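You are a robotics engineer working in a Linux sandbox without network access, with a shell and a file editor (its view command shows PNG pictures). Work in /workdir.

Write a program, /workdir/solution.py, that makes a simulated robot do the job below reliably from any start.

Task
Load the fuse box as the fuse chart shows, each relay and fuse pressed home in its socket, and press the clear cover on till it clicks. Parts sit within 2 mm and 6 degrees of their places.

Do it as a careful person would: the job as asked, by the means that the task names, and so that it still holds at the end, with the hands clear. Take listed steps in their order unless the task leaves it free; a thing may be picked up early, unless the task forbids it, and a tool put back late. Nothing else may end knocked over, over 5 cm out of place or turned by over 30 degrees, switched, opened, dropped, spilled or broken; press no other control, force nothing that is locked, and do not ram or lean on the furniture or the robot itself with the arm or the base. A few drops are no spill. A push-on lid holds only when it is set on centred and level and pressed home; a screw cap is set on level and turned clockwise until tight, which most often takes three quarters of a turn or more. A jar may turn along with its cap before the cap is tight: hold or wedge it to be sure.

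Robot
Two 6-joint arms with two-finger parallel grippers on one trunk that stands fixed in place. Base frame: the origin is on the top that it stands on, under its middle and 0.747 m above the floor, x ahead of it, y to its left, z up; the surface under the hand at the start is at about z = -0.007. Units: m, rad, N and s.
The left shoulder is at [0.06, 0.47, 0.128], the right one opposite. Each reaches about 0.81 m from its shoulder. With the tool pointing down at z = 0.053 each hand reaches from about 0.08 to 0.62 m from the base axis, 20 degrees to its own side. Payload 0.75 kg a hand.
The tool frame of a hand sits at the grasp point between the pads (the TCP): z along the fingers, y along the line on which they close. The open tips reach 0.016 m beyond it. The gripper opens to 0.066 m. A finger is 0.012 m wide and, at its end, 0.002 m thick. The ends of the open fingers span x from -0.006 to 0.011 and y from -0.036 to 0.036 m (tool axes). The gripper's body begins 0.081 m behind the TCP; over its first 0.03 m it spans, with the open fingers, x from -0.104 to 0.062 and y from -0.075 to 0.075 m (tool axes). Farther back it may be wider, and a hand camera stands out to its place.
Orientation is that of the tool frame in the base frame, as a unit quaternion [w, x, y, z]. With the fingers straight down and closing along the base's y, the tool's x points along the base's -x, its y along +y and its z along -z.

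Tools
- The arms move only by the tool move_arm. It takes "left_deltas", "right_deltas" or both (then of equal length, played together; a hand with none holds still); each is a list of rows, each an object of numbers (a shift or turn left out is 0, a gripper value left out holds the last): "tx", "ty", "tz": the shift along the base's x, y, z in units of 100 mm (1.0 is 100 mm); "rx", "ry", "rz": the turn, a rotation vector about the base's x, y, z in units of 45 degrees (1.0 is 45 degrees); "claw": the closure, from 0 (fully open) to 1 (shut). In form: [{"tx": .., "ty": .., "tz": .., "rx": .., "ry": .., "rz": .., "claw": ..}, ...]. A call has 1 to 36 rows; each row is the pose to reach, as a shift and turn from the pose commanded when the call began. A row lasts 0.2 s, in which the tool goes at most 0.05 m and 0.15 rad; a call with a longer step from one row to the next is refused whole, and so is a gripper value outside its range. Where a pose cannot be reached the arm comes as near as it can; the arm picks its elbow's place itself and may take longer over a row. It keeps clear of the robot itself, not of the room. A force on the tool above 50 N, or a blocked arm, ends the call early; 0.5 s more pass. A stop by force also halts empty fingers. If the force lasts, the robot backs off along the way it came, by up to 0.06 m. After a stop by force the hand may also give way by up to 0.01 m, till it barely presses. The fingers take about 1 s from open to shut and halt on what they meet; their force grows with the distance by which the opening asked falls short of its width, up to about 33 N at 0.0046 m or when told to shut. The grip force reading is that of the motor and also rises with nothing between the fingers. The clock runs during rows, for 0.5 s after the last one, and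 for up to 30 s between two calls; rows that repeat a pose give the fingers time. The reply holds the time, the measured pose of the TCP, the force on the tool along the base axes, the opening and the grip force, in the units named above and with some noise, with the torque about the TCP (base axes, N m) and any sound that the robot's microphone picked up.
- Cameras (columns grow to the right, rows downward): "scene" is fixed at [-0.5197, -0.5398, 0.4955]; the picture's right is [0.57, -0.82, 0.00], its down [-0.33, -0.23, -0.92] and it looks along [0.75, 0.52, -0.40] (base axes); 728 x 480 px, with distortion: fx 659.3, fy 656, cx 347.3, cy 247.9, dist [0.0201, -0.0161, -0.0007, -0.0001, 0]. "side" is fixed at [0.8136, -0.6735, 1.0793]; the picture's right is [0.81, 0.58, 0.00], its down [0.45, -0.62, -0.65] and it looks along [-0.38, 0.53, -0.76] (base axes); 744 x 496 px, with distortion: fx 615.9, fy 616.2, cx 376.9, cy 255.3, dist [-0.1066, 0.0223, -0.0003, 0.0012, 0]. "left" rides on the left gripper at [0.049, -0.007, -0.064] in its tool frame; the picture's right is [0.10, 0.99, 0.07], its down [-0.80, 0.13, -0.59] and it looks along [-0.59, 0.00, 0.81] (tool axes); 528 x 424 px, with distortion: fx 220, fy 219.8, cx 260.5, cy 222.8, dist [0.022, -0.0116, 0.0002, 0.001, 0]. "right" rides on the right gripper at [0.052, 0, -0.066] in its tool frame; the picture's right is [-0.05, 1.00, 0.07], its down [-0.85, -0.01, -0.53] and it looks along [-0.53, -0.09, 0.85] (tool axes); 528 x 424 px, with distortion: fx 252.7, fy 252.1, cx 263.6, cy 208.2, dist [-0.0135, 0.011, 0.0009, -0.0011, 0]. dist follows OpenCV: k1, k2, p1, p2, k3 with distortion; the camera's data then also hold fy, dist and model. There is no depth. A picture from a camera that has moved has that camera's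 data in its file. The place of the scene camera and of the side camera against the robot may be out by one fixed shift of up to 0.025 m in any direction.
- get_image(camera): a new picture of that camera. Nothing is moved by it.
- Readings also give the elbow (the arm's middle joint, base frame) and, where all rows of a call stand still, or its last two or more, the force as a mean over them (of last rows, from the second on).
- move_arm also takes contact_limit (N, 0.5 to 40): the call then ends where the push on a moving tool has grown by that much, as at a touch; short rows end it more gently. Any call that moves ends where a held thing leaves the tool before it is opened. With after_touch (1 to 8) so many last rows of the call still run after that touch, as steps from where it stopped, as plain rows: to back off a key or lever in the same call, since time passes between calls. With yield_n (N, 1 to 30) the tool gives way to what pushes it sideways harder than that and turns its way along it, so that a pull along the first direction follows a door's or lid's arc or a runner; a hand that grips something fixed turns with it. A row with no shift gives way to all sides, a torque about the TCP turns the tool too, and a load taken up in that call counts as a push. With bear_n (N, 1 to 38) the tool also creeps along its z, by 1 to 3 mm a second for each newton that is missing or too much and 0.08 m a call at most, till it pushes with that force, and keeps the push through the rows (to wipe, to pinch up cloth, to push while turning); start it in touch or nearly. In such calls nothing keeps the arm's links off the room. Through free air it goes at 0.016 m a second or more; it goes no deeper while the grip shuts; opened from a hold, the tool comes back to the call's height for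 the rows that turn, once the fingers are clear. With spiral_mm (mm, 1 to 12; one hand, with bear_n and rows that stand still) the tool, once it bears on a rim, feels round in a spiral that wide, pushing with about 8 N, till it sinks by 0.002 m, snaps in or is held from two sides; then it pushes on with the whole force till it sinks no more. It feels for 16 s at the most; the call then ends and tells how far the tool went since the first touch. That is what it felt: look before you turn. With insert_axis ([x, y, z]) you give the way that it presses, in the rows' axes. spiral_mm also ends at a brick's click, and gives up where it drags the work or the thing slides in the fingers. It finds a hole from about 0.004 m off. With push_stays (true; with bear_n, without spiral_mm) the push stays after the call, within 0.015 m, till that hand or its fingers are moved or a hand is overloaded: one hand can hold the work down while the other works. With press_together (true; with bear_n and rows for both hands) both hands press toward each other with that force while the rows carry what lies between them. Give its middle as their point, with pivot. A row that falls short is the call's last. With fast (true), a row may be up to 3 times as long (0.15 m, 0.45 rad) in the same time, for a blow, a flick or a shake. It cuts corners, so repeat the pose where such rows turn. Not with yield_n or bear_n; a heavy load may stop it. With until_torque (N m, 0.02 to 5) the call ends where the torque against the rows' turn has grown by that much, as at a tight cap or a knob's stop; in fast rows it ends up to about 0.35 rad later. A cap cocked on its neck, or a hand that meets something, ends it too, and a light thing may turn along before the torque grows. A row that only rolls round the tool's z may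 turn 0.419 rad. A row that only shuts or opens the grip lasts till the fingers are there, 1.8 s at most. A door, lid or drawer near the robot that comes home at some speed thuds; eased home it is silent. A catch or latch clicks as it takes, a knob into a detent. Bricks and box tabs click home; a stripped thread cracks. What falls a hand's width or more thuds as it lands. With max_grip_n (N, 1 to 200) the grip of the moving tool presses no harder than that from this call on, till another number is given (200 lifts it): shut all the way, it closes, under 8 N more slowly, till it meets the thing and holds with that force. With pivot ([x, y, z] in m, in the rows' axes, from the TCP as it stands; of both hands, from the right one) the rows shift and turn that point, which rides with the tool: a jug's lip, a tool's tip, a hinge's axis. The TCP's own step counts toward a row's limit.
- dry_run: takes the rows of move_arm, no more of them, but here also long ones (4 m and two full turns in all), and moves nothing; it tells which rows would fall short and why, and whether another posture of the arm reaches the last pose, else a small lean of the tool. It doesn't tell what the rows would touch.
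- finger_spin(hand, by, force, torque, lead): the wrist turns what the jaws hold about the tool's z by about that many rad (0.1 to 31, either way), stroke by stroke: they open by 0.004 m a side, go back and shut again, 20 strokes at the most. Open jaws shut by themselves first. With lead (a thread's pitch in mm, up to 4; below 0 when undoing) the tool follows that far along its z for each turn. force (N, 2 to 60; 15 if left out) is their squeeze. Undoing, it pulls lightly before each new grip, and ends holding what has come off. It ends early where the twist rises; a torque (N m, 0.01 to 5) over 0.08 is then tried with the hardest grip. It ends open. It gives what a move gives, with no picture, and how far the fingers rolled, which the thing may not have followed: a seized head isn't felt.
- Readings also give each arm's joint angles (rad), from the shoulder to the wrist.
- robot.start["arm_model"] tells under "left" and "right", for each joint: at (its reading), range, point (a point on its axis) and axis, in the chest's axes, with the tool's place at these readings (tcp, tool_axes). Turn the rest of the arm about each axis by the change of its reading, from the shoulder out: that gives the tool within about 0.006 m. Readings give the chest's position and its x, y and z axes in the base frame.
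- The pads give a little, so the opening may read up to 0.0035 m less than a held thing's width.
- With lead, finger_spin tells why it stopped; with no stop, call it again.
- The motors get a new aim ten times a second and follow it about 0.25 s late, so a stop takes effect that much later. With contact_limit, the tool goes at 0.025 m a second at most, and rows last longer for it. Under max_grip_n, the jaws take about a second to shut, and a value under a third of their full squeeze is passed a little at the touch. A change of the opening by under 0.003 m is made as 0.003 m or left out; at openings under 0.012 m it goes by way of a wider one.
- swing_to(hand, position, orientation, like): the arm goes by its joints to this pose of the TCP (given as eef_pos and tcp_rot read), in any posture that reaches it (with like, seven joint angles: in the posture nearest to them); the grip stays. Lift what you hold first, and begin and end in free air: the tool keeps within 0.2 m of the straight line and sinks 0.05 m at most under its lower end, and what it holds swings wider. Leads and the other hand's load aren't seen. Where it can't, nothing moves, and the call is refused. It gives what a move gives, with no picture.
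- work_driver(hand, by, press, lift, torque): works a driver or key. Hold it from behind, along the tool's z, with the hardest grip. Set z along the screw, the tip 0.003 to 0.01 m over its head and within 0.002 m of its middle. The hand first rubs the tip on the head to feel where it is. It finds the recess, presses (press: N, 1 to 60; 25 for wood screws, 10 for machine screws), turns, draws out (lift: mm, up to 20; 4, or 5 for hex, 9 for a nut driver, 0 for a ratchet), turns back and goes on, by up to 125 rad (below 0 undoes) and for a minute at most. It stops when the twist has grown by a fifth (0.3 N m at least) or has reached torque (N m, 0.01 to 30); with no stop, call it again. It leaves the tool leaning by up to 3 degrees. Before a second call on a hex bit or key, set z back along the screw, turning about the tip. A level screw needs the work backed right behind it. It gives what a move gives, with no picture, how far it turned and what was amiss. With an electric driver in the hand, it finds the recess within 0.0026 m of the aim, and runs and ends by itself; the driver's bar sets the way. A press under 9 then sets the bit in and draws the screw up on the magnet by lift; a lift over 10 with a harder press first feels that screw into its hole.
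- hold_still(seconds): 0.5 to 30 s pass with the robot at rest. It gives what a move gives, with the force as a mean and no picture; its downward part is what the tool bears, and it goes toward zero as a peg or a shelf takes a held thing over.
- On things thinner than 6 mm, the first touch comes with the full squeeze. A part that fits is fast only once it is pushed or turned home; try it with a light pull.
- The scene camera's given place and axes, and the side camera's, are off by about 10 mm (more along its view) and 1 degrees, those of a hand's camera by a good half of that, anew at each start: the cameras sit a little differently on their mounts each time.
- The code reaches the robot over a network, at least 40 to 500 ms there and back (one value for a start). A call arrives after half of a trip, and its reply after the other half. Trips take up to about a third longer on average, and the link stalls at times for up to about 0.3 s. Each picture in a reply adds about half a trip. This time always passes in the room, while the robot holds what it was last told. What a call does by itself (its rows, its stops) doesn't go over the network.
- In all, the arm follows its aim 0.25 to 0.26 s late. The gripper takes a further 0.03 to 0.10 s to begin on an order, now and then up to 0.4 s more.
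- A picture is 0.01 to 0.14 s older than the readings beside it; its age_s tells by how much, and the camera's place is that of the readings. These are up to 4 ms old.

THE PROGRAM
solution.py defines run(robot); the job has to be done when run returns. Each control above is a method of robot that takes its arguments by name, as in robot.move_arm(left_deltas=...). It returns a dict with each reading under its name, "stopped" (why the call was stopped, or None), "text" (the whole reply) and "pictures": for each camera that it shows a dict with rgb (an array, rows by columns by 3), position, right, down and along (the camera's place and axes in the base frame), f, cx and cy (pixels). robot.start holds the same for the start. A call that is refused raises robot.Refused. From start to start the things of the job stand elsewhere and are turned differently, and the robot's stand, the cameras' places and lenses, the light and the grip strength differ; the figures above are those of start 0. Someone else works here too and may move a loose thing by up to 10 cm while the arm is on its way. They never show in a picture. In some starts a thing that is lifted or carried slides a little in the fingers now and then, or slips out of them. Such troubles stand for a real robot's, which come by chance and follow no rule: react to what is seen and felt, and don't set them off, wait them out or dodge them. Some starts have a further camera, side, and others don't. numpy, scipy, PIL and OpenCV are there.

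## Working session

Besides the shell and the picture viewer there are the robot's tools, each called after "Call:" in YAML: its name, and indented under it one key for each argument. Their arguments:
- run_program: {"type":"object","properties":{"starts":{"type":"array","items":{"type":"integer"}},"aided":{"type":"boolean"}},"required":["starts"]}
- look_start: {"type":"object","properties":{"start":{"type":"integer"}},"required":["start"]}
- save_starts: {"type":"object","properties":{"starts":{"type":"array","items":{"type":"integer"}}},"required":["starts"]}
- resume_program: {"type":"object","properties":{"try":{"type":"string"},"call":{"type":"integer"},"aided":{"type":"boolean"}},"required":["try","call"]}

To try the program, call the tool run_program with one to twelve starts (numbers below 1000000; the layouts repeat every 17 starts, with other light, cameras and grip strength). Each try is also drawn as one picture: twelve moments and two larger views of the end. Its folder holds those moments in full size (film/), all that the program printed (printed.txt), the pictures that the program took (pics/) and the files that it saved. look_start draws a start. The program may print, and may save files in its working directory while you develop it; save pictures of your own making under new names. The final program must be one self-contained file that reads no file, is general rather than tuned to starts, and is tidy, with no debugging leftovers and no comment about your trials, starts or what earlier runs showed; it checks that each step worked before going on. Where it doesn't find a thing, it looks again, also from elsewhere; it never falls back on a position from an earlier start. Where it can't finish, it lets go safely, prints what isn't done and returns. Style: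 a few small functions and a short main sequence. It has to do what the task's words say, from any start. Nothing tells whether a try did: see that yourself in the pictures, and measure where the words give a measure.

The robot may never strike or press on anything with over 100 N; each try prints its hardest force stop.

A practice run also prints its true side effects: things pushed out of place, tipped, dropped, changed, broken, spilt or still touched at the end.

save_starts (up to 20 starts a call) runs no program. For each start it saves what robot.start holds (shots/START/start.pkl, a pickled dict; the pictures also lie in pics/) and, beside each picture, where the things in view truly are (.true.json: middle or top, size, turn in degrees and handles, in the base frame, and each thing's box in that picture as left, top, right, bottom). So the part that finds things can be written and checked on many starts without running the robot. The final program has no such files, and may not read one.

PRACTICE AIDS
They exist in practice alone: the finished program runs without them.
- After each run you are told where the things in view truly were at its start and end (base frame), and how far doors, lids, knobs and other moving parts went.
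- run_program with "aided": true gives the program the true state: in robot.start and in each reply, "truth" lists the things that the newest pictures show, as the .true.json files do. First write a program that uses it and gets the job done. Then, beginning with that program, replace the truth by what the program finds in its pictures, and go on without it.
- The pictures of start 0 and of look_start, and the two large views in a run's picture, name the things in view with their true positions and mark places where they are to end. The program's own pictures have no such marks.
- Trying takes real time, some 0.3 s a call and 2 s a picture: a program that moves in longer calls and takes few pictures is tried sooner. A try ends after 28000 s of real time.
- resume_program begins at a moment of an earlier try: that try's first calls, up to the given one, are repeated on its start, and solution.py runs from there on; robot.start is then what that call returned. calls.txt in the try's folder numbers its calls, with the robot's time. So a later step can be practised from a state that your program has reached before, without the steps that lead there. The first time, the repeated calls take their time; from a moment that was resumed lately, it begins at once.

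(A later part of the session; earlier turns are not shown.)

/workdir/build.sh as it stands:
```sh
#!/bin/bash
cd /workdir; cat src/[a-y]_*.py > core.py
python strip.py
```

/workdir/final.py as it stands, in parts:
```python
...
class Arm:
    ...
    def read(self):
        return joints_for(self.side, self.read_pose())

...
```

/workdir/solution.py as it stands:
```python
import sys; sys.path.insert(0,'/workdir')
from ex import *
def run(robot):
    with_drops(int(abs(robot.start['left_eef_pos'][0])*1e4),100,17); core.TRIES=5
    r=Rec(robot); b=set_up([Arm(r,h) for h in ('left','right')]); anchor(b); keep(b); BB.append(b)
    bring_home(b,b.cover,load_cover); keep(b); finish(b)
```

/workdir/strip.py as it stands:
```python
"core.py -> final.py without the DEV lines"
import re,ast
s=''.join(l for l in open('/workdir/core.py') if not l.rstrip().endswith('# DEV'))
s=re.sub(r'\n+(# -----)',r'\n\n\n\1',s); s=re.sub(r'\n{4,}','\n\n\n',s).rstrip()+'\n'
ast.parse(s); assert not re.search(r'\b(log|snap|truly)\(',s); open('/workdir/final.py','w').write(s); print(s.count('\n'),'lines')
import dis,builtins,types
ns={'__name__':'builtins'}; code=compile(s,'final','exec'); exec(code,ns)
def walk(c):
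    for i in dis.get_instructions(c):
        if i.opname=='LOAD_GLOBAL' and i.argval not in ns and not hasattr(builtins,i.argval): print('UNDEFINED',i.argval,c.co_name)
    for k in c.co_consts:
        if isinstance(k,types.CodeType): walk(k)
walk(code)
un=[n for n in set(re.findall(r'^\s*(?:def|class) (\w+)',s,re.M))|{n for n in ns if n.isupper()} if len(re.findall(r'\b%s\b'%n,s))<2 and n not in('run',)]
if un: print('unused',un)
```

View /workdir/v/p.png

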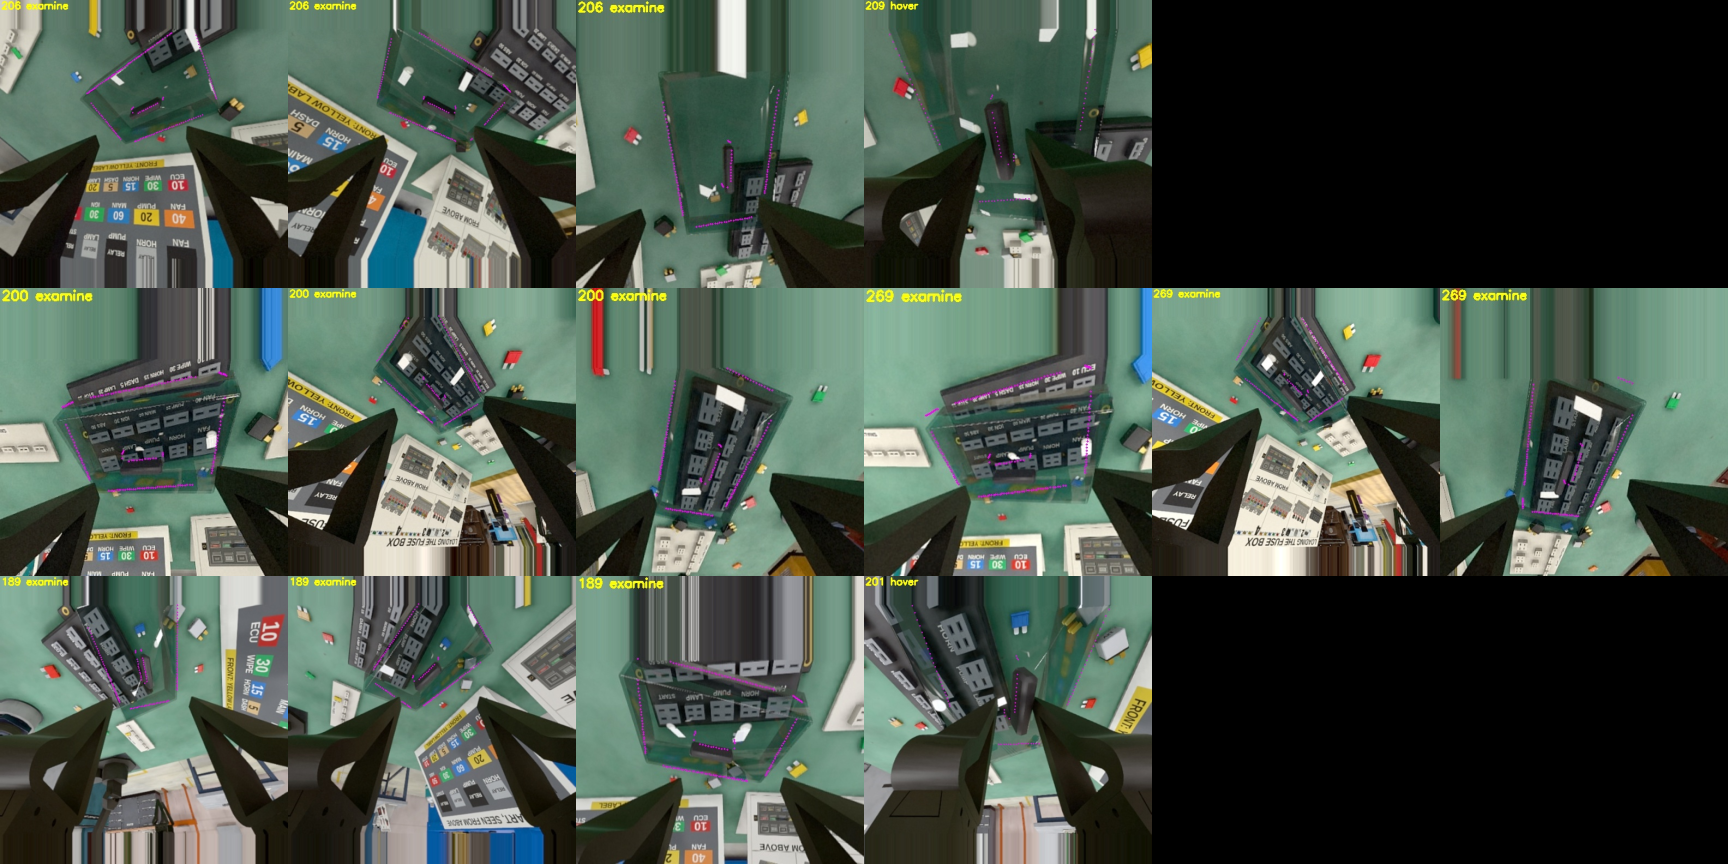

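```bash
cd /workdir && ./build.sh && cp final.py solution.py && wc -l solution.py && python -c "import ast;ast.parse(open('solution.py').read())"
```

```text
1830 lines
1830 solution.py
```

```bash
cd /workdir && sed -n 1,520p solution.py
```

```text
"""Loads the fuse box as its chart shows and presses the cover on.

Lengths are in metres and angles in radians; a pose is a 4 x 4 matrix in the base frame.
"""
from collections import namedtuple
from contextlib import contextmanager, suppress
from dataclasses import dataclass
from functools import lru_cache
from itertools import product

import cv2
import numpy as np
from numpy.linalg import inv, norm
from scipy import ndimage
from scipy.optimize import least_squares, linear_sum_assignment
from scipy.spatial import KDTree
from scipy.spatial.transform import Rotation

MM = 0.001
X, Y, Z = np.eye(3)


class Trouble(Exception):
    """A step did not work out."""


# ---------------------------------------------------------------- geometry

def pose(place=(0, 0, 0), turn=(0, 0, 0)):
    """The pose at a place, turned by a rotation vector."""
    T = np.eye(4)
    T[:3, :3] = cv2.Rodrigues(np.array(turn, float))[0]
    T[:3, 3] = place
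    return T


def spin(axis, angle):
    return pose(turn=axis * angle)


def turn_of(T):
    return Rotation.from_matrix(T[:3, :3]).as_rotvec()


def carry(T, points):
    return points @ T[:3, :3].T + T[:3, 3]


def nudged(T, step):
    """The pose shifted by step[:3] and turned in place by step[3:]."""
    return pose(T[:3, 3] + step[:3], step[3:6]) @ pose(-T[:3, 3]) @ T


def unit(v):
    return v / (norm(v, axis=-1, keepdims=True) + 1e-12)


def heading(v):
    return np.arctan2(v[1], v[0])


def lattice(low, high, step):
    """Points that fill a block, its faces included."""
    axes = [np.linspace(a, b, int(np.ceil(abs(b - a) / step)) + 1) for a, b in zip(low, high)]
    return np.array(list(product(*axes)))


# ---------------------------------------------------------------- the arm's build

UPPER_ARM, BEND = np.hypot(0.05955, 0.3), np.arctan2(0.05955, 0.3)
FOREARM, HAND = 0.3, 0.1998
JOINT_LOW = np.array([-3.05, -1.81, 0.42, -3.05, 0.2, -3.05])
JOINT_HIGH = np.array([3.05, 1.22, 3.1, 3.05, 2.19, 3.05])
DOWN = spin(Y, np.pi)
OPEN = 0.0661


def shoulder(side):
    return np.array([0.06, 0.47 * side, 0.1282])


def links(side, q):
    """The frames of the six joints and of the tool; side is 1 on the left and -1 on the right."""
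    steps = [pose(shoulder(side), Z * q[0]), spin(Y, q[1] + BEND),
             pose(Z * UPPER_ARM, Y * (q[2] - BEND - np.pi / 2)), pose(X * FOREARM, X * q[3]),
             spin(Y, q[4]), spin(X, q[5]), pose(X * HAND, Y * np.pi / 2)]
    for i in range(1, 7):
        steps[i] = steps[i - 1] @ steps[i]
    return steps


def joints_for(side, T):
    """The joint angles for a tool pose, or NaN where it is too far."""
    wrist = T[:3, 3] - HAND * T[:3, 2] - shoulder(side)
    d = norm(wrist)
    if not 0.05 < d < UPPER_ARM + FOREARM:
        return np.full(6, np.nan)
    lift = np.arccos(wrist[2] / d) - BEND - np.arccos((UPPER_ARM**2 + d**2 - FOREARM**2) / (2 * UPPER_ARM * d))
    elbow = BEND + np.arccos((d**2 - UPPER_ARM**2 - FOREARM**2) / (2 * UPPER_ARM * FOREARM))
    M = spin(Y, np.pi / 2 - lift - elbow) @ spin(Z, -heading(wrist)) @ T @ spin(Y, -np.pi / 2)
    return np.array([heading(wrist), lift, elbow, np.arctan2(M[1, 0], -M[2, 0]),
                     np.arccos(np.clip(M[0, 0], -1, 1)), np.arctan2(M[0, 1], M[0, 2])])


def jacobian(side, q, point=(0, 0, 0)):
    """How a point of the tool shifts (three rows) and turns (three rows) with each joint."""
    frames = links(side, q)
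    at = carry(frames[6], np.array(point))
    axes = [F[:3, k] for F, k in zip(frames, (2, 1, 1, 0, 1, 0))]
    return np.array([np.r_[np.cross(a, at - F[:3, 3]), a] for a, F in zip(axes, frames)]).T


# ---------------------------------------------------------------- moving an arm

SAG = np.array([0, 0.038, 0.033, 0.1, 0.03, 0])
DRAG = np.array([0.005, 0.012, 0.007, 0.004, 0.003, 0.006])
STIFFNESS = np.array([150, 330, 260, 60, 70, 10])


def between(side, a, b, pace=1.0):
    """Rows from one set of joint angles to another, at a share of the full speed."""
    poses = [links(side, q)[6] for q in np.linspace(a, b, 9)]
    steps = [inv(S) @ T for S, T in zip(poses, poses[1:])]
    rows = max(max(norm(S[:3, 3]) / 0.047, norm(turn_of(S)) / 0.142) * 8 for S in steps)
    return list(np.linspace(a, b, int(max(rows, abs(b - a).max() / 0.2) / pace) + 2)[1:])


class Arm:
    """One arm: what it was told, what it reads, what it holds, and how its readings and camera are off."""

    def __init__(self, robot, name):
        self.robot, self.name, self.reply = robot, name, robot.start
        self.side = 1 if name == "left" else -1
        self.told, self.heard = self.read(), ""
        self.other = self.load = self.held = self.last_seen = None
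        self.stated_mount = inv(self.read_pose()) @ camera_pose(robot.start["pictures"][name])
        self.mount, self.offsets, self.shift = self.stated_mount, np.zeros(6), np.zeros(3)
        self.gain, self.table = np.ones(3), None

    def reading(self, what):
        return np.array(self.reply[f"{self.name}_{what}"])

    def width(self):
        return float(self.reading("gripper_width"))

    def read_pose(self):
        return pose(self.reading("eef_pos"), Rotation.from_quat(np.roll(self.reading("tcp_rot"), -1)).as_rotvec())

    def read(self):
        return joints_for(self.side, self.read_pose())

    def place(self, q=None):
        """The true pose of the tool at these joint readings, or now."""
        return pose(self.shift) @ links(self.side, (self.read() if q is None else q) + self.offsets)[6]

    def solve(self, T):
        """The joint readings at which the tool truly has this pose."""
        return joints_for(self.side, pose(-self.shift) @ T) - self.offsets

    def reaches(self, T, spare=0.06):
        q = self.solve(T)
        return np.all((JOINT_LOW + spare < q) & (q < JOINT_HIGH - spare))

    def sag(self, q):
        return SAG * jacobian(self.side, q, -0.1 * Z)[2]

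    def reset(self):
        """Tells the arm outright to stay where it is, so that later rows start from a known command."""
        self.told = self.read() + self.sag(self.read())
        T = links(self.side, self.told)[6]
        with suppress(self.robot.Refused):
            self.reply = self.robot.swing_to(
                hand=self.name, position=T[:3, 3].tolist(), like=self.reading("joint angles").tolist(),
                orientation=np.roll(Rotation.from_matrix(T[:3, :3]).as_quat(), 1).tolist())

    def rows(self, path, width=None):
        start = links(self.side, self.told)[6]
        claw = {} if width is None else {"claw": float(np.clip(1 - width / OPEN, 0, 1))}
        poses = [links(self.side, q)[6] for q in path]
        deltas = [np.r_[(T - start)[:3, 3] * 10, turn_of(T @ inv(start)) * 4 / np.pi].tolist() for T in poses]
        return {f"{self.name}_deltas": [dict(zip(("tx", "ty", "tz", "rx", "ry", "rz"), d)) | claw for d in deltas]}

    def play(self, goals, pace=1.0, width=None):
        """Commands the joints through these angles."""
        path = [q for a, b in zip([self.told, *goals], goals) for q in between(self.side, a, b, pace)]
        while path:
            now, path = path[:36], path[36:]
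            self.reply = self.robot.move_arm(**self.rows(now, width))
            self.told, self.heard = now[-1], self.heard + str(self.reply.get("heard", ""))
            if self.reply["stopped"] or "out of reach" in self.reply["text"]:
                why = self.reply["stopped"] or norm((self.place() - self.place(self.told))[:3, 3]) > 0.025 and "out of reach"
                for arm in (self, self.other):
                    arm.reset()
                if why:
                    raise Trouble(f"the {self.name} arm stopped: {why}")

    def glide(self, T, pace=0.3, push=0):
        """Goes straight to a nearby pose, past the joints' sag and friction, and then bears down by so many newtons."""
        now, start = self.read(), self.place()
        step = np.r_[(T - start)[:3, 3], turn_of(T @ inv(start))]
        poses = [nudged(start, step * t) for t in np.linspace(0.1, 1, int(norm(step[:3]) / 0.013) + 2)]
        if not all(self.reaches(P, -0.05) for P in poses):
            raise Trouble(f"the {self.name} arm does not reach there")
        path = [self.solve(P) for P in poses]
        way = np.tanh((path[-1] - now) / 0.001)
        lag = np.clip(self.told - now - self.sag(now), -2 * DRAG, 2 * DRAG)
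        goals = [q + self.sag(q) + lag + way * np.maximum(DRAG - lag * np.sign(way), 0) for q in path]
        self.play(goals + [goals[-1] - push * jacobian(self.side, path[-1], 0.012 * Z)[2] / STIFFNESS], pace)

    def swung(self, q, height):
        """Joint angles that put the tool so much higher by a turn of the shoulder alone."""
        return q + np.eye(6)[1] * height / jacobian(self.side, q)[2, 1]

    def dip(self, depth):
        """Sinks by the shoulder alone, so that the other joints stay stuck and the tool keeps its aim."""
        goal = (self.told + self.read() + self.sag(self.read())) / 2
        goal[1] = (self.swung(self.read(), -depth) + self.sag(self.read()) + DRAG)[1]
        self.play([goal, goal], 0.2)

    def relax(self):
        """Stops pushing."""
        self.play([self.read() + self.sag(self.read())])

    def hone(self, T, within):
        """Goes to a nearby pose and corrects until it is met within so many millimetres, or the tool stands on something."""
        points = np.zeros((1, 3)) if self.load is None else carry(self.held, self.load.corners[0])
        for step, slack in enumerate(np.geomspace(1, 2.6, 9) * MM):
            if norm(carry(self.place() - T, points) / within, axis=1).mean() > slack:
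                if step == 6:
                    self.reset()
                self.glide(T)
                if self.reading("contact_force")[2] > 18:
                    return self.relax()

    def grip(self, width):
        self.play([self.told], width=width)

    def clicked(self):
        return "snap" in self.heard or "click" in self.heard

    def look(self, *others):
        """A picture, in which the fingers of other arms may show."""
        return View(self, self.robot.get_image(camera=self.name)["pictures"][self.name], others)


# ---------------------------------------------------------------- pictures

def camera_pose(picture):
    axes = np.column_stack([picture["right"], picture["down"], picture["along"]])
    return pose(picture["position"], Rotation.from_matrix(axes).as_rotvec())


class View:
    """A hand camera's picture, freed of distortion, and the joint readings it was taken at."""

    def __init__(self, arm, picture, others=()):
        self.arm, self.width, self.labels = arm, arm.width(), None
        self.others = [(other.place(), other.width()) for other in others]
        self.q = joints_for(arm.side, camera_pose(picture) @ inv(arm.stated_mount))
        self.K = np.array([[picture["f"], 0, picture["cx"]], [0, picture.get("fy", picture["f"]), picture["cy"]], Z])
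        self.size = picture["rgb"].shape[1::-1]
        maps = cv2.initUndistortRectifyMap(self.K, np.array(picture.get("dist", np.zeros(5))), None, self.K,
                                           self.size, cv2.CV_32F)
        self.rgb = cv2.remap(picture["rgb"], *maps, cv2.INTER_LANCZOS4, borderMode=cv2.BORDER_REPLICATE)
        self.locate()

    def locate(self):
        self.T = self.arm.place(self.q) @ self.arm.mount
        return self

    def pixels(self, points, T=None):
        """Where points show in the picture; those behind the camera land far outside."""
        T = self.T if T is None else T
        p = (points - T[:3, 3]) @ T[:3, :3]
        return p[..., :2] / np.maximum(p[..., 2:], 1e-4) * self.K[[0, 1], [0, 1]] + self.K[:2, 2]

    def inside(self, uv, margin=2):
        return np.all((uv > margin) & (uv < np.array(self.size) - 1 - margin), -1)


def sample(image, uv, how=cv2.INTER_LINEAR):
    """The picture's values at a table of pixel places."""
    return cv2.remap(image, np.clip(uv, -99, 9999).astype(np.float32), None, how)


def edges_near(view, image, points, along, outward, reach):
    """For points on a thing's edges: where the picture falls off outward, the edge normals, and the contrast."""
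    uv = view.pixels(points)
    normal = unit((view.pixels(points + along * 1e-4) - uv)[:, ::-1] * [1, -1])
    normal *= np.sign(((view.pixels(points + outward * 1e-4) - uv) * normal).sum(1))[:, None]
    steps = np.arange(-reach - 1, reach + 1.01, 0.5)
    profile = sample(image, uv[:, None] + steps[:, None] * normal[:, None], cv2.INTER_CUBIC)
    fall = profile[:, :-2] - profile[:, 2:]
    if fall.ndim == 3:
        fall = norm(fall, axis=2)
    k = (fall[:, 1:-1] * np.exp(-0.5 * (steps[2:-2] / reach)**2)).argmax(1) + 1
    a, b, c = (fall[np.arange(len(k)), k + i] for i in (-1, 0, 1))
    found = steps[k + 1] + np.clip(0.25 * (a - c) / np.minimum(a - 2 * b + c, -1e-6), -1, 1)
    return uv + found[:, None] * normal, normal, b * ((b >= a) & (b >= c) & view.inside(uv, reach + 2))


# ---------------------------------------------------------------- the box (millimetres, at its nominal size)

# The fuse chart, seen from the yellow label, from left to right and from the back row to the front.
CHART = [[("power", "black"), ("micro", "grey"), ("power", "black"), ("micro", "grey"), ("power", "black")],
         [("large", colour) for colour in ("orange", "yellow", "blue", "green", "red")],
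         [("small", colour) for colour in ("red", "green", "blue", "tan", "yellow", "red")]]
ROWS = [(39, 43.9, 43.5), (39, 0, 43.5), (32, -40, 38)]  # pitch, y and height of each row's sockets
SOCKET_TOP = {"power": (32.35, 26.15), "micro": (27.4, 19.7), "large": (33.4, 13.3), "small": (23.3, 9.5)}
BODY = {"power": (28, 22, 26.8), "micro": (23, 15.5, 26), "large": (29.2, 8.9, 21.5), "small": (19.1, 5.1, 12.5)}
BLADE = {"power": (6.3, 0.8, 11), "micro": (4.8, 0.8, 11), "large": (8.2, 0.8, 12.6), "small": (5.2, 0.65, 6.5)}
BLADE_PLACES = {"power": list(product((-8, 8), (-5.5, 5.5))), "micro": list(product((-6, 6), (-4, 4))),
                "large": [(-8.2, 0), (8.2, 0)], "small": [(-4.65, 0), (4.65, 0)]}
SOCKETS = [(kind, colour, np.array([(i - (len(row) - 1) / 2) * pitch, y, z]))
           for row, (pitch, y, z) in zip(CHART, ROWS) for i, (kind, colour) in enumerate(row)]


def box_patches(sockets):
    """Middle, size and brightness of each socket's top and slots."""
    for kind, _, middle in sockets:
        yield middle, np.array([*SOCKET_TOP[kind], 0]), 1
        for x, y in BLADE_PLACES[kind]:
            yield middle + (x, y, 0), np.array([BLADE[kind][0] + 1.6, 1.8, 0]), -1


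def box_edges(sockets=SOCKETS):
    """Points on the patches' edges, with the way along the edge and the way to its dark side."""
    found = []
    for (middle, size, bright), s in product(box_patches(sockets), (-1, 1)):
        for t in np.linspace(-0.38, 0.38, 7) if bright > 0 else (-0.2, 0, 0.2):
            found.append(((middle + size * (t, s / 2, 0)) * MM, X, Y * s * bright))
        for t in np.linspace(-0.25, 0.25, 4) if bright > 0 else (0,):
            found.append(((middle + size * (s / 2, t, 0)) * MM, Y, X * s * bright))
    return np.transpose(found, (1, 0, 2))


def plan_view(view, image, T, half, step):
    """The picture as laid onto the xy plane of a pose."""
    x, y = np.meshgrid(np.arange(-half[0], half[0]), np.arange(-half[1], half[1]))
    return sample(image, view.pixels(carry(T, np.dstack([x, y, 0 * x]) * step)))


def detail(image):
    return np.float32(image) - cv2.GaussianBlur(np.float32(image), (0, 0), 5)


def match_box(view, guess, half, turns):
    """Looks for the pattern of sockets around a guess; gives the match and where the sockets seem to be."""
    level = guess @ pose(Z * 0.042)
    grey = plan_view(view, cv2.GaussianBlur(view.rgb.min(2), (0, 0), 0.7), level, half, 2 * MM)
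    grey, best = detail(np.sqrt(grey + np.indices(grey.shape)[0] % 2)), (-1, None)
    for turn, size in product(turns, np.arange(0.8, 1.22, 0.04)):
        S = spin(Z, turn)[:3, :3] * [size, size, 0]
        pattern = np.zeros((60, 100), np.uint8)
        for middle, extent, bright in box_patches(SOCKETS):
            if bright > 0:
                corners = (middle + extent * [[-.5, -.5, 0], [.5, -.5, 0], [.5, .5, 0], [-.5, .5, 0]]) @ S.T
                cv2.fillConvexPoly(pattern, np.int32((corners[:, :2] / 2 + (50, 30)) * 16), 255, cv2.LINE_8, 4)
        _, match, _, at = cv2.minMaxLoc(cv2.matchTemplate(grey, detail(pattern), cv2.TM_CCOEFF_NORMED))
        if match > best[0]:
            shift = np.r_[np.add(at, (50, 30)) - half, 0] * 2
            best = match, carry(level, (np.array([s[2] for s in SOCKETS]) @ S.T + shift) * MM)
    return best


def fit_box(view, T, scale=1.0, reaches=(6, 4, 3, 2, 2)):
    """Lays the box's edges onto the picture; gives its pose and the edge points that fit."""
    points, along, outward = box_edges()
    grey = view.rgb.mean(2, dtype=np.float32)
    for reach in reaches:
        R = T[:3, :3].T
        uv, normal, contrast = edges_near(view, grey, carry(T, points * scale), along @ R, outward @ R, reach)
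        seen = contrast > 6
        if seen.sum() < 30:
            return T, points[:0]

        def misses(step):
            return ((view.pixels(carry(nudged(T, step), points[seen] * scale)) - uv[seen]) * normal[seen]).sum(1)
        fit = least_squares(misses, np.zeros(6), loss="cauchy", f_scale=reach / 5, x_scale=[MM] * 3 + [0.01] * 3,
                            max_nfev=15)
        T = nudged(T, fit.x)
    return T, points[seen][abs(fit.fun) < 0.6]


def sight_box(view, guess, half=(80, 60), turns=np.radians([-8, -4, 0, 4, 8])):
    """Finds the box in one picture, taking it to be of nominal size."""
    middles = np.array([s[2] for s in SOCKETS]) * MM
    uv = view.pixels(match_box(view, guess, half, turns)[1])
    step = least_squares(lambda s: np.r_[np.ravel(view.pixels(carry(nudged(guess, s), middles)) - uv), s[3:5] * 300],
                         np.zeros(6), loss="soft_l1").x
    return fit_box(view, nudged(guess, step))


def search_box(view):
    """Finds the box anywhere in front of the robot, turned any way."""
    guesses = [pose((0.3, 0, 0), Z * a) for a in np.radians(np.arange(0, 360, 5))]
    matches = sorted(((*match_box(view, G, (130, 130), [0]), G) for G in guesses), key=lambda m: -m[0])
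    fits = [sight_box(view, pose(middles.mean(0) * (1, 1, 0), turn_of(G))) for _, middles, G in matches[:6]]
    return max(fits, key=lambda fit: len(fit[1]))


def calibrate(arms, views, guess):
    """Finds the joint offsets, arm places and camera mounts that make all pictures of the box agree.

    Gives the box's pose and its size against the nominal one.
    """
    sightings = [(view, *sight_box(view, guess)) for view in views]
    marks = [(view, points[::12], view.pixels(carry(T, points[::12]))) for view, T, points in sightings if len(points) > 330]
    spread = np.r_[1, 1, 1, 1, 0.05, np.tile([0.04] * 5 + [0.003] * 3 + [0.006] * 3 + [0.03] * 3, 2)]

    def misses(x):
        for arm, e in zip(arms, x[5:].reshape(2, -1)):
            arm.offsets, arm.shift, arm.mount = np.r_[e[:5], 0], e[5:8], nudged(arm.stated_mount, e[8:])
        box = nudged(guess, np.r_[x[:3], 0, 0, x[3]])
        return [np.ravel(view.locate().pixels(carry(box, points * (1 + x[4]))) - uv) for view, points, uv in marks]

    x = np.zeros(len(spread))
    for limit in (2, 0.7, 0.7):
        if min(sum(view.arm is arm for view, _, _ in marks) for arm in arms) < 6:
            raise Trouble("the box was not seen well enough")
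        x = least_squares(lambda x: np.concatenate(misses(x) + [x / spread / 2]), x,
                          x_scale=np.minimum(spread, 0.03), loss="soft_l1", f_scale=limit).x
        marks = [mark for mark, miss in zip(marks, misses(x)) if np.sqrt(np.mean(miss**2)) < limit]
    return nudged(guess, np.r_[x[:3], 0, 0, x[3]]), 1 + x[4]


def finger_point(side, width, up, across, out, flare=0.18):
    """A point of a finger: up from its tip, and from 0 to 1 across its pad and out from it."""
    x = (8.5 * MM + 0.27 * up) * across - (1.5 * MM + flare * up) * (1 - across)
    return np.array([x, side * (width / 2 + out * (MM + 0.3 * up)), 15.3 * MM - up])


def calibrate_roll(arm, views):
    """Finds the last joint's offset from where the open fingers show in the pictures."""
    view = views[0].locate()
    dark = -np.sqrt(np.percentile([v.rgb.mean(2, dtype=np.float32) for v in views], 85, axis=0)).astype(np.float32)
    places = [(side, OPEN, up, k, k) for side in (-1, 1) for k in (0, 1) for up in np.arange(2, 26) * MM]
    points = np.array([finger_point(*p) for p in places])
    along = unit(np.array([finger_point(s, w, 0, a, o) for s, w, _, a, o in places]) - points)
    outward = unit(points - np.array([finger_point(s, w, up, 0.5, 0.5) for s, w, up, _, _ in places]))
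    tool = arm.place(view.q)

    def contrast(roll):
        inner, outer = sample(dark, view.pixels(carry(tool @ spin(Z, roll), points + outward * [[[-MM]], [[MM]]])))
        return np.mean(inner - outer)

    T = tool @ spin(Z, max(np.arange(-0.25, 0.25, 0.01), key=contrast))
    uv, normal, _ = edges_near(view, dark, carry(T, points), along @ T[:3, :3].T, outward @ T[:3, :3].T, 4)
    x = least_squares(lambda x: np.r_[((view.pixels(carry(T @ pose(x[:3] * MM, Z * x[3]), points)) - uv) * normal).sum(1),
                                      x[:3]], np.zeros(4), loss="soft_l1").x
    roll = turn_of(inv(tool) @ T)[2] + x[3]
    arm.offsets[5] += roll
    arm.mount = spin(Z, -roll) @ arm.mount
    for view in views:
        view.locate()


# ---------------------------------------------------------------- keeping clear

CELL, CORNER, CELLS = 2 * MM, np.array([-0.2, -0.7]), (550, 700)
GRID = CORNER + np.moveaxis(np.indices(CELLS), 0, 2) * CELL
HAND_POINTS = np.vstack([lattice(*block, 17) for block in (
    ((-25, -75, -100), (25, 75, -75)), ((42, -16, -92), (62, 16, -72)),
    ((-106, -22, -130), (-25, 22, -100)), ((-33, -33, -235), (33, 33, -100)))]) * MM
FOREARM_POINTS = lattice((-300, -35, -35), (0, 35, 35), 35) * MM


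def cell_of(points):
    index = np.clip(np.rint((points[..., :2] - CORNER) / CELL).astype(int), 0, np.subtract(CELLS, 1))
    return index[..., 0], index[..., 1]


@lru_cache
def finger_points(width):
    """Points of the room that the fingers take, which flares more than their pads."""
    ups = np.r_[0:40:3, 44:80:6] * MM
    return np.array([finger_point(*p, flare=0.44) for p in product((-1, 1), [width], ups, np.linspace(0, 1, 5), (0, 0.5, 1))])


def front_points(arm, width=None):
    """Points of the fingers, as they are or at another opening, and of what they hold."""
    load = [] if arm.load is None else [*arm.load.corners, arm.load.edges[0], arm.load.patches[0]]
    return np.vstack([finger_points(arm.width() if width is None else width), *(carry(arm.held, points) for points in load)])


def arm_points(arm, q, front):
    frames = links(arm.side, q + arm.offsets)
    return arm.shift + np.vstack([carry(frames[3], FOREARM_POINTS), carry(frames[6], HAND_POINTS), carry(frames[6], front)])


def raised(T, height):
    return pose(Z * height) @ T


def way_out(T):
    """The way by which the tool leaves a low pose: upward, and outward too from beside the pole or an arm's base."""
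    feet = [((T[:3, 3] - foot) * (1, 1, 0), reach) for foot, reach in ((0, 0.1), (shoulder(1), 0.145), (shoulder(-1), 0.145))]
    return Z + sum(unit(away) for away, reach in feet if norm(away) < reach)


def parked(arm):
    return pose((0.27, 0.47 * arm.side, 0.2)) @ DOWN


def slant(bearing, lean):
    """The unit vector that leans from straight up toward a bearing."""
    return np.array([np.cos(bearing) * np.sin(lean), np.sin(bearing) * np.sin(lean), np.cos(lean)])


SLANTS = [Z] + [slant(*np.radians(a)) for a in product(range(0, 360, 20), (10, 20, 30, 40, 50))]


def robot_heights():
    """The arms' bases and the pole, which leans back from between them."""
    off = abs(abs(GRID - (0.06, 0)) - (0, 0.47))
    base, pole = norm(off, axis=2), norm(np.maximum(GRID, (0, -1)), axis=2)
    return np.select([pole < 0.035, pole < 0.055, base < 0.075, (off.max(2) < 0.1) & (off.sum(2) < 0.145), off.max(2) < 0.11],
                     [0.5, 0.07, 0.2, 0.022, 0.002], -1)
```

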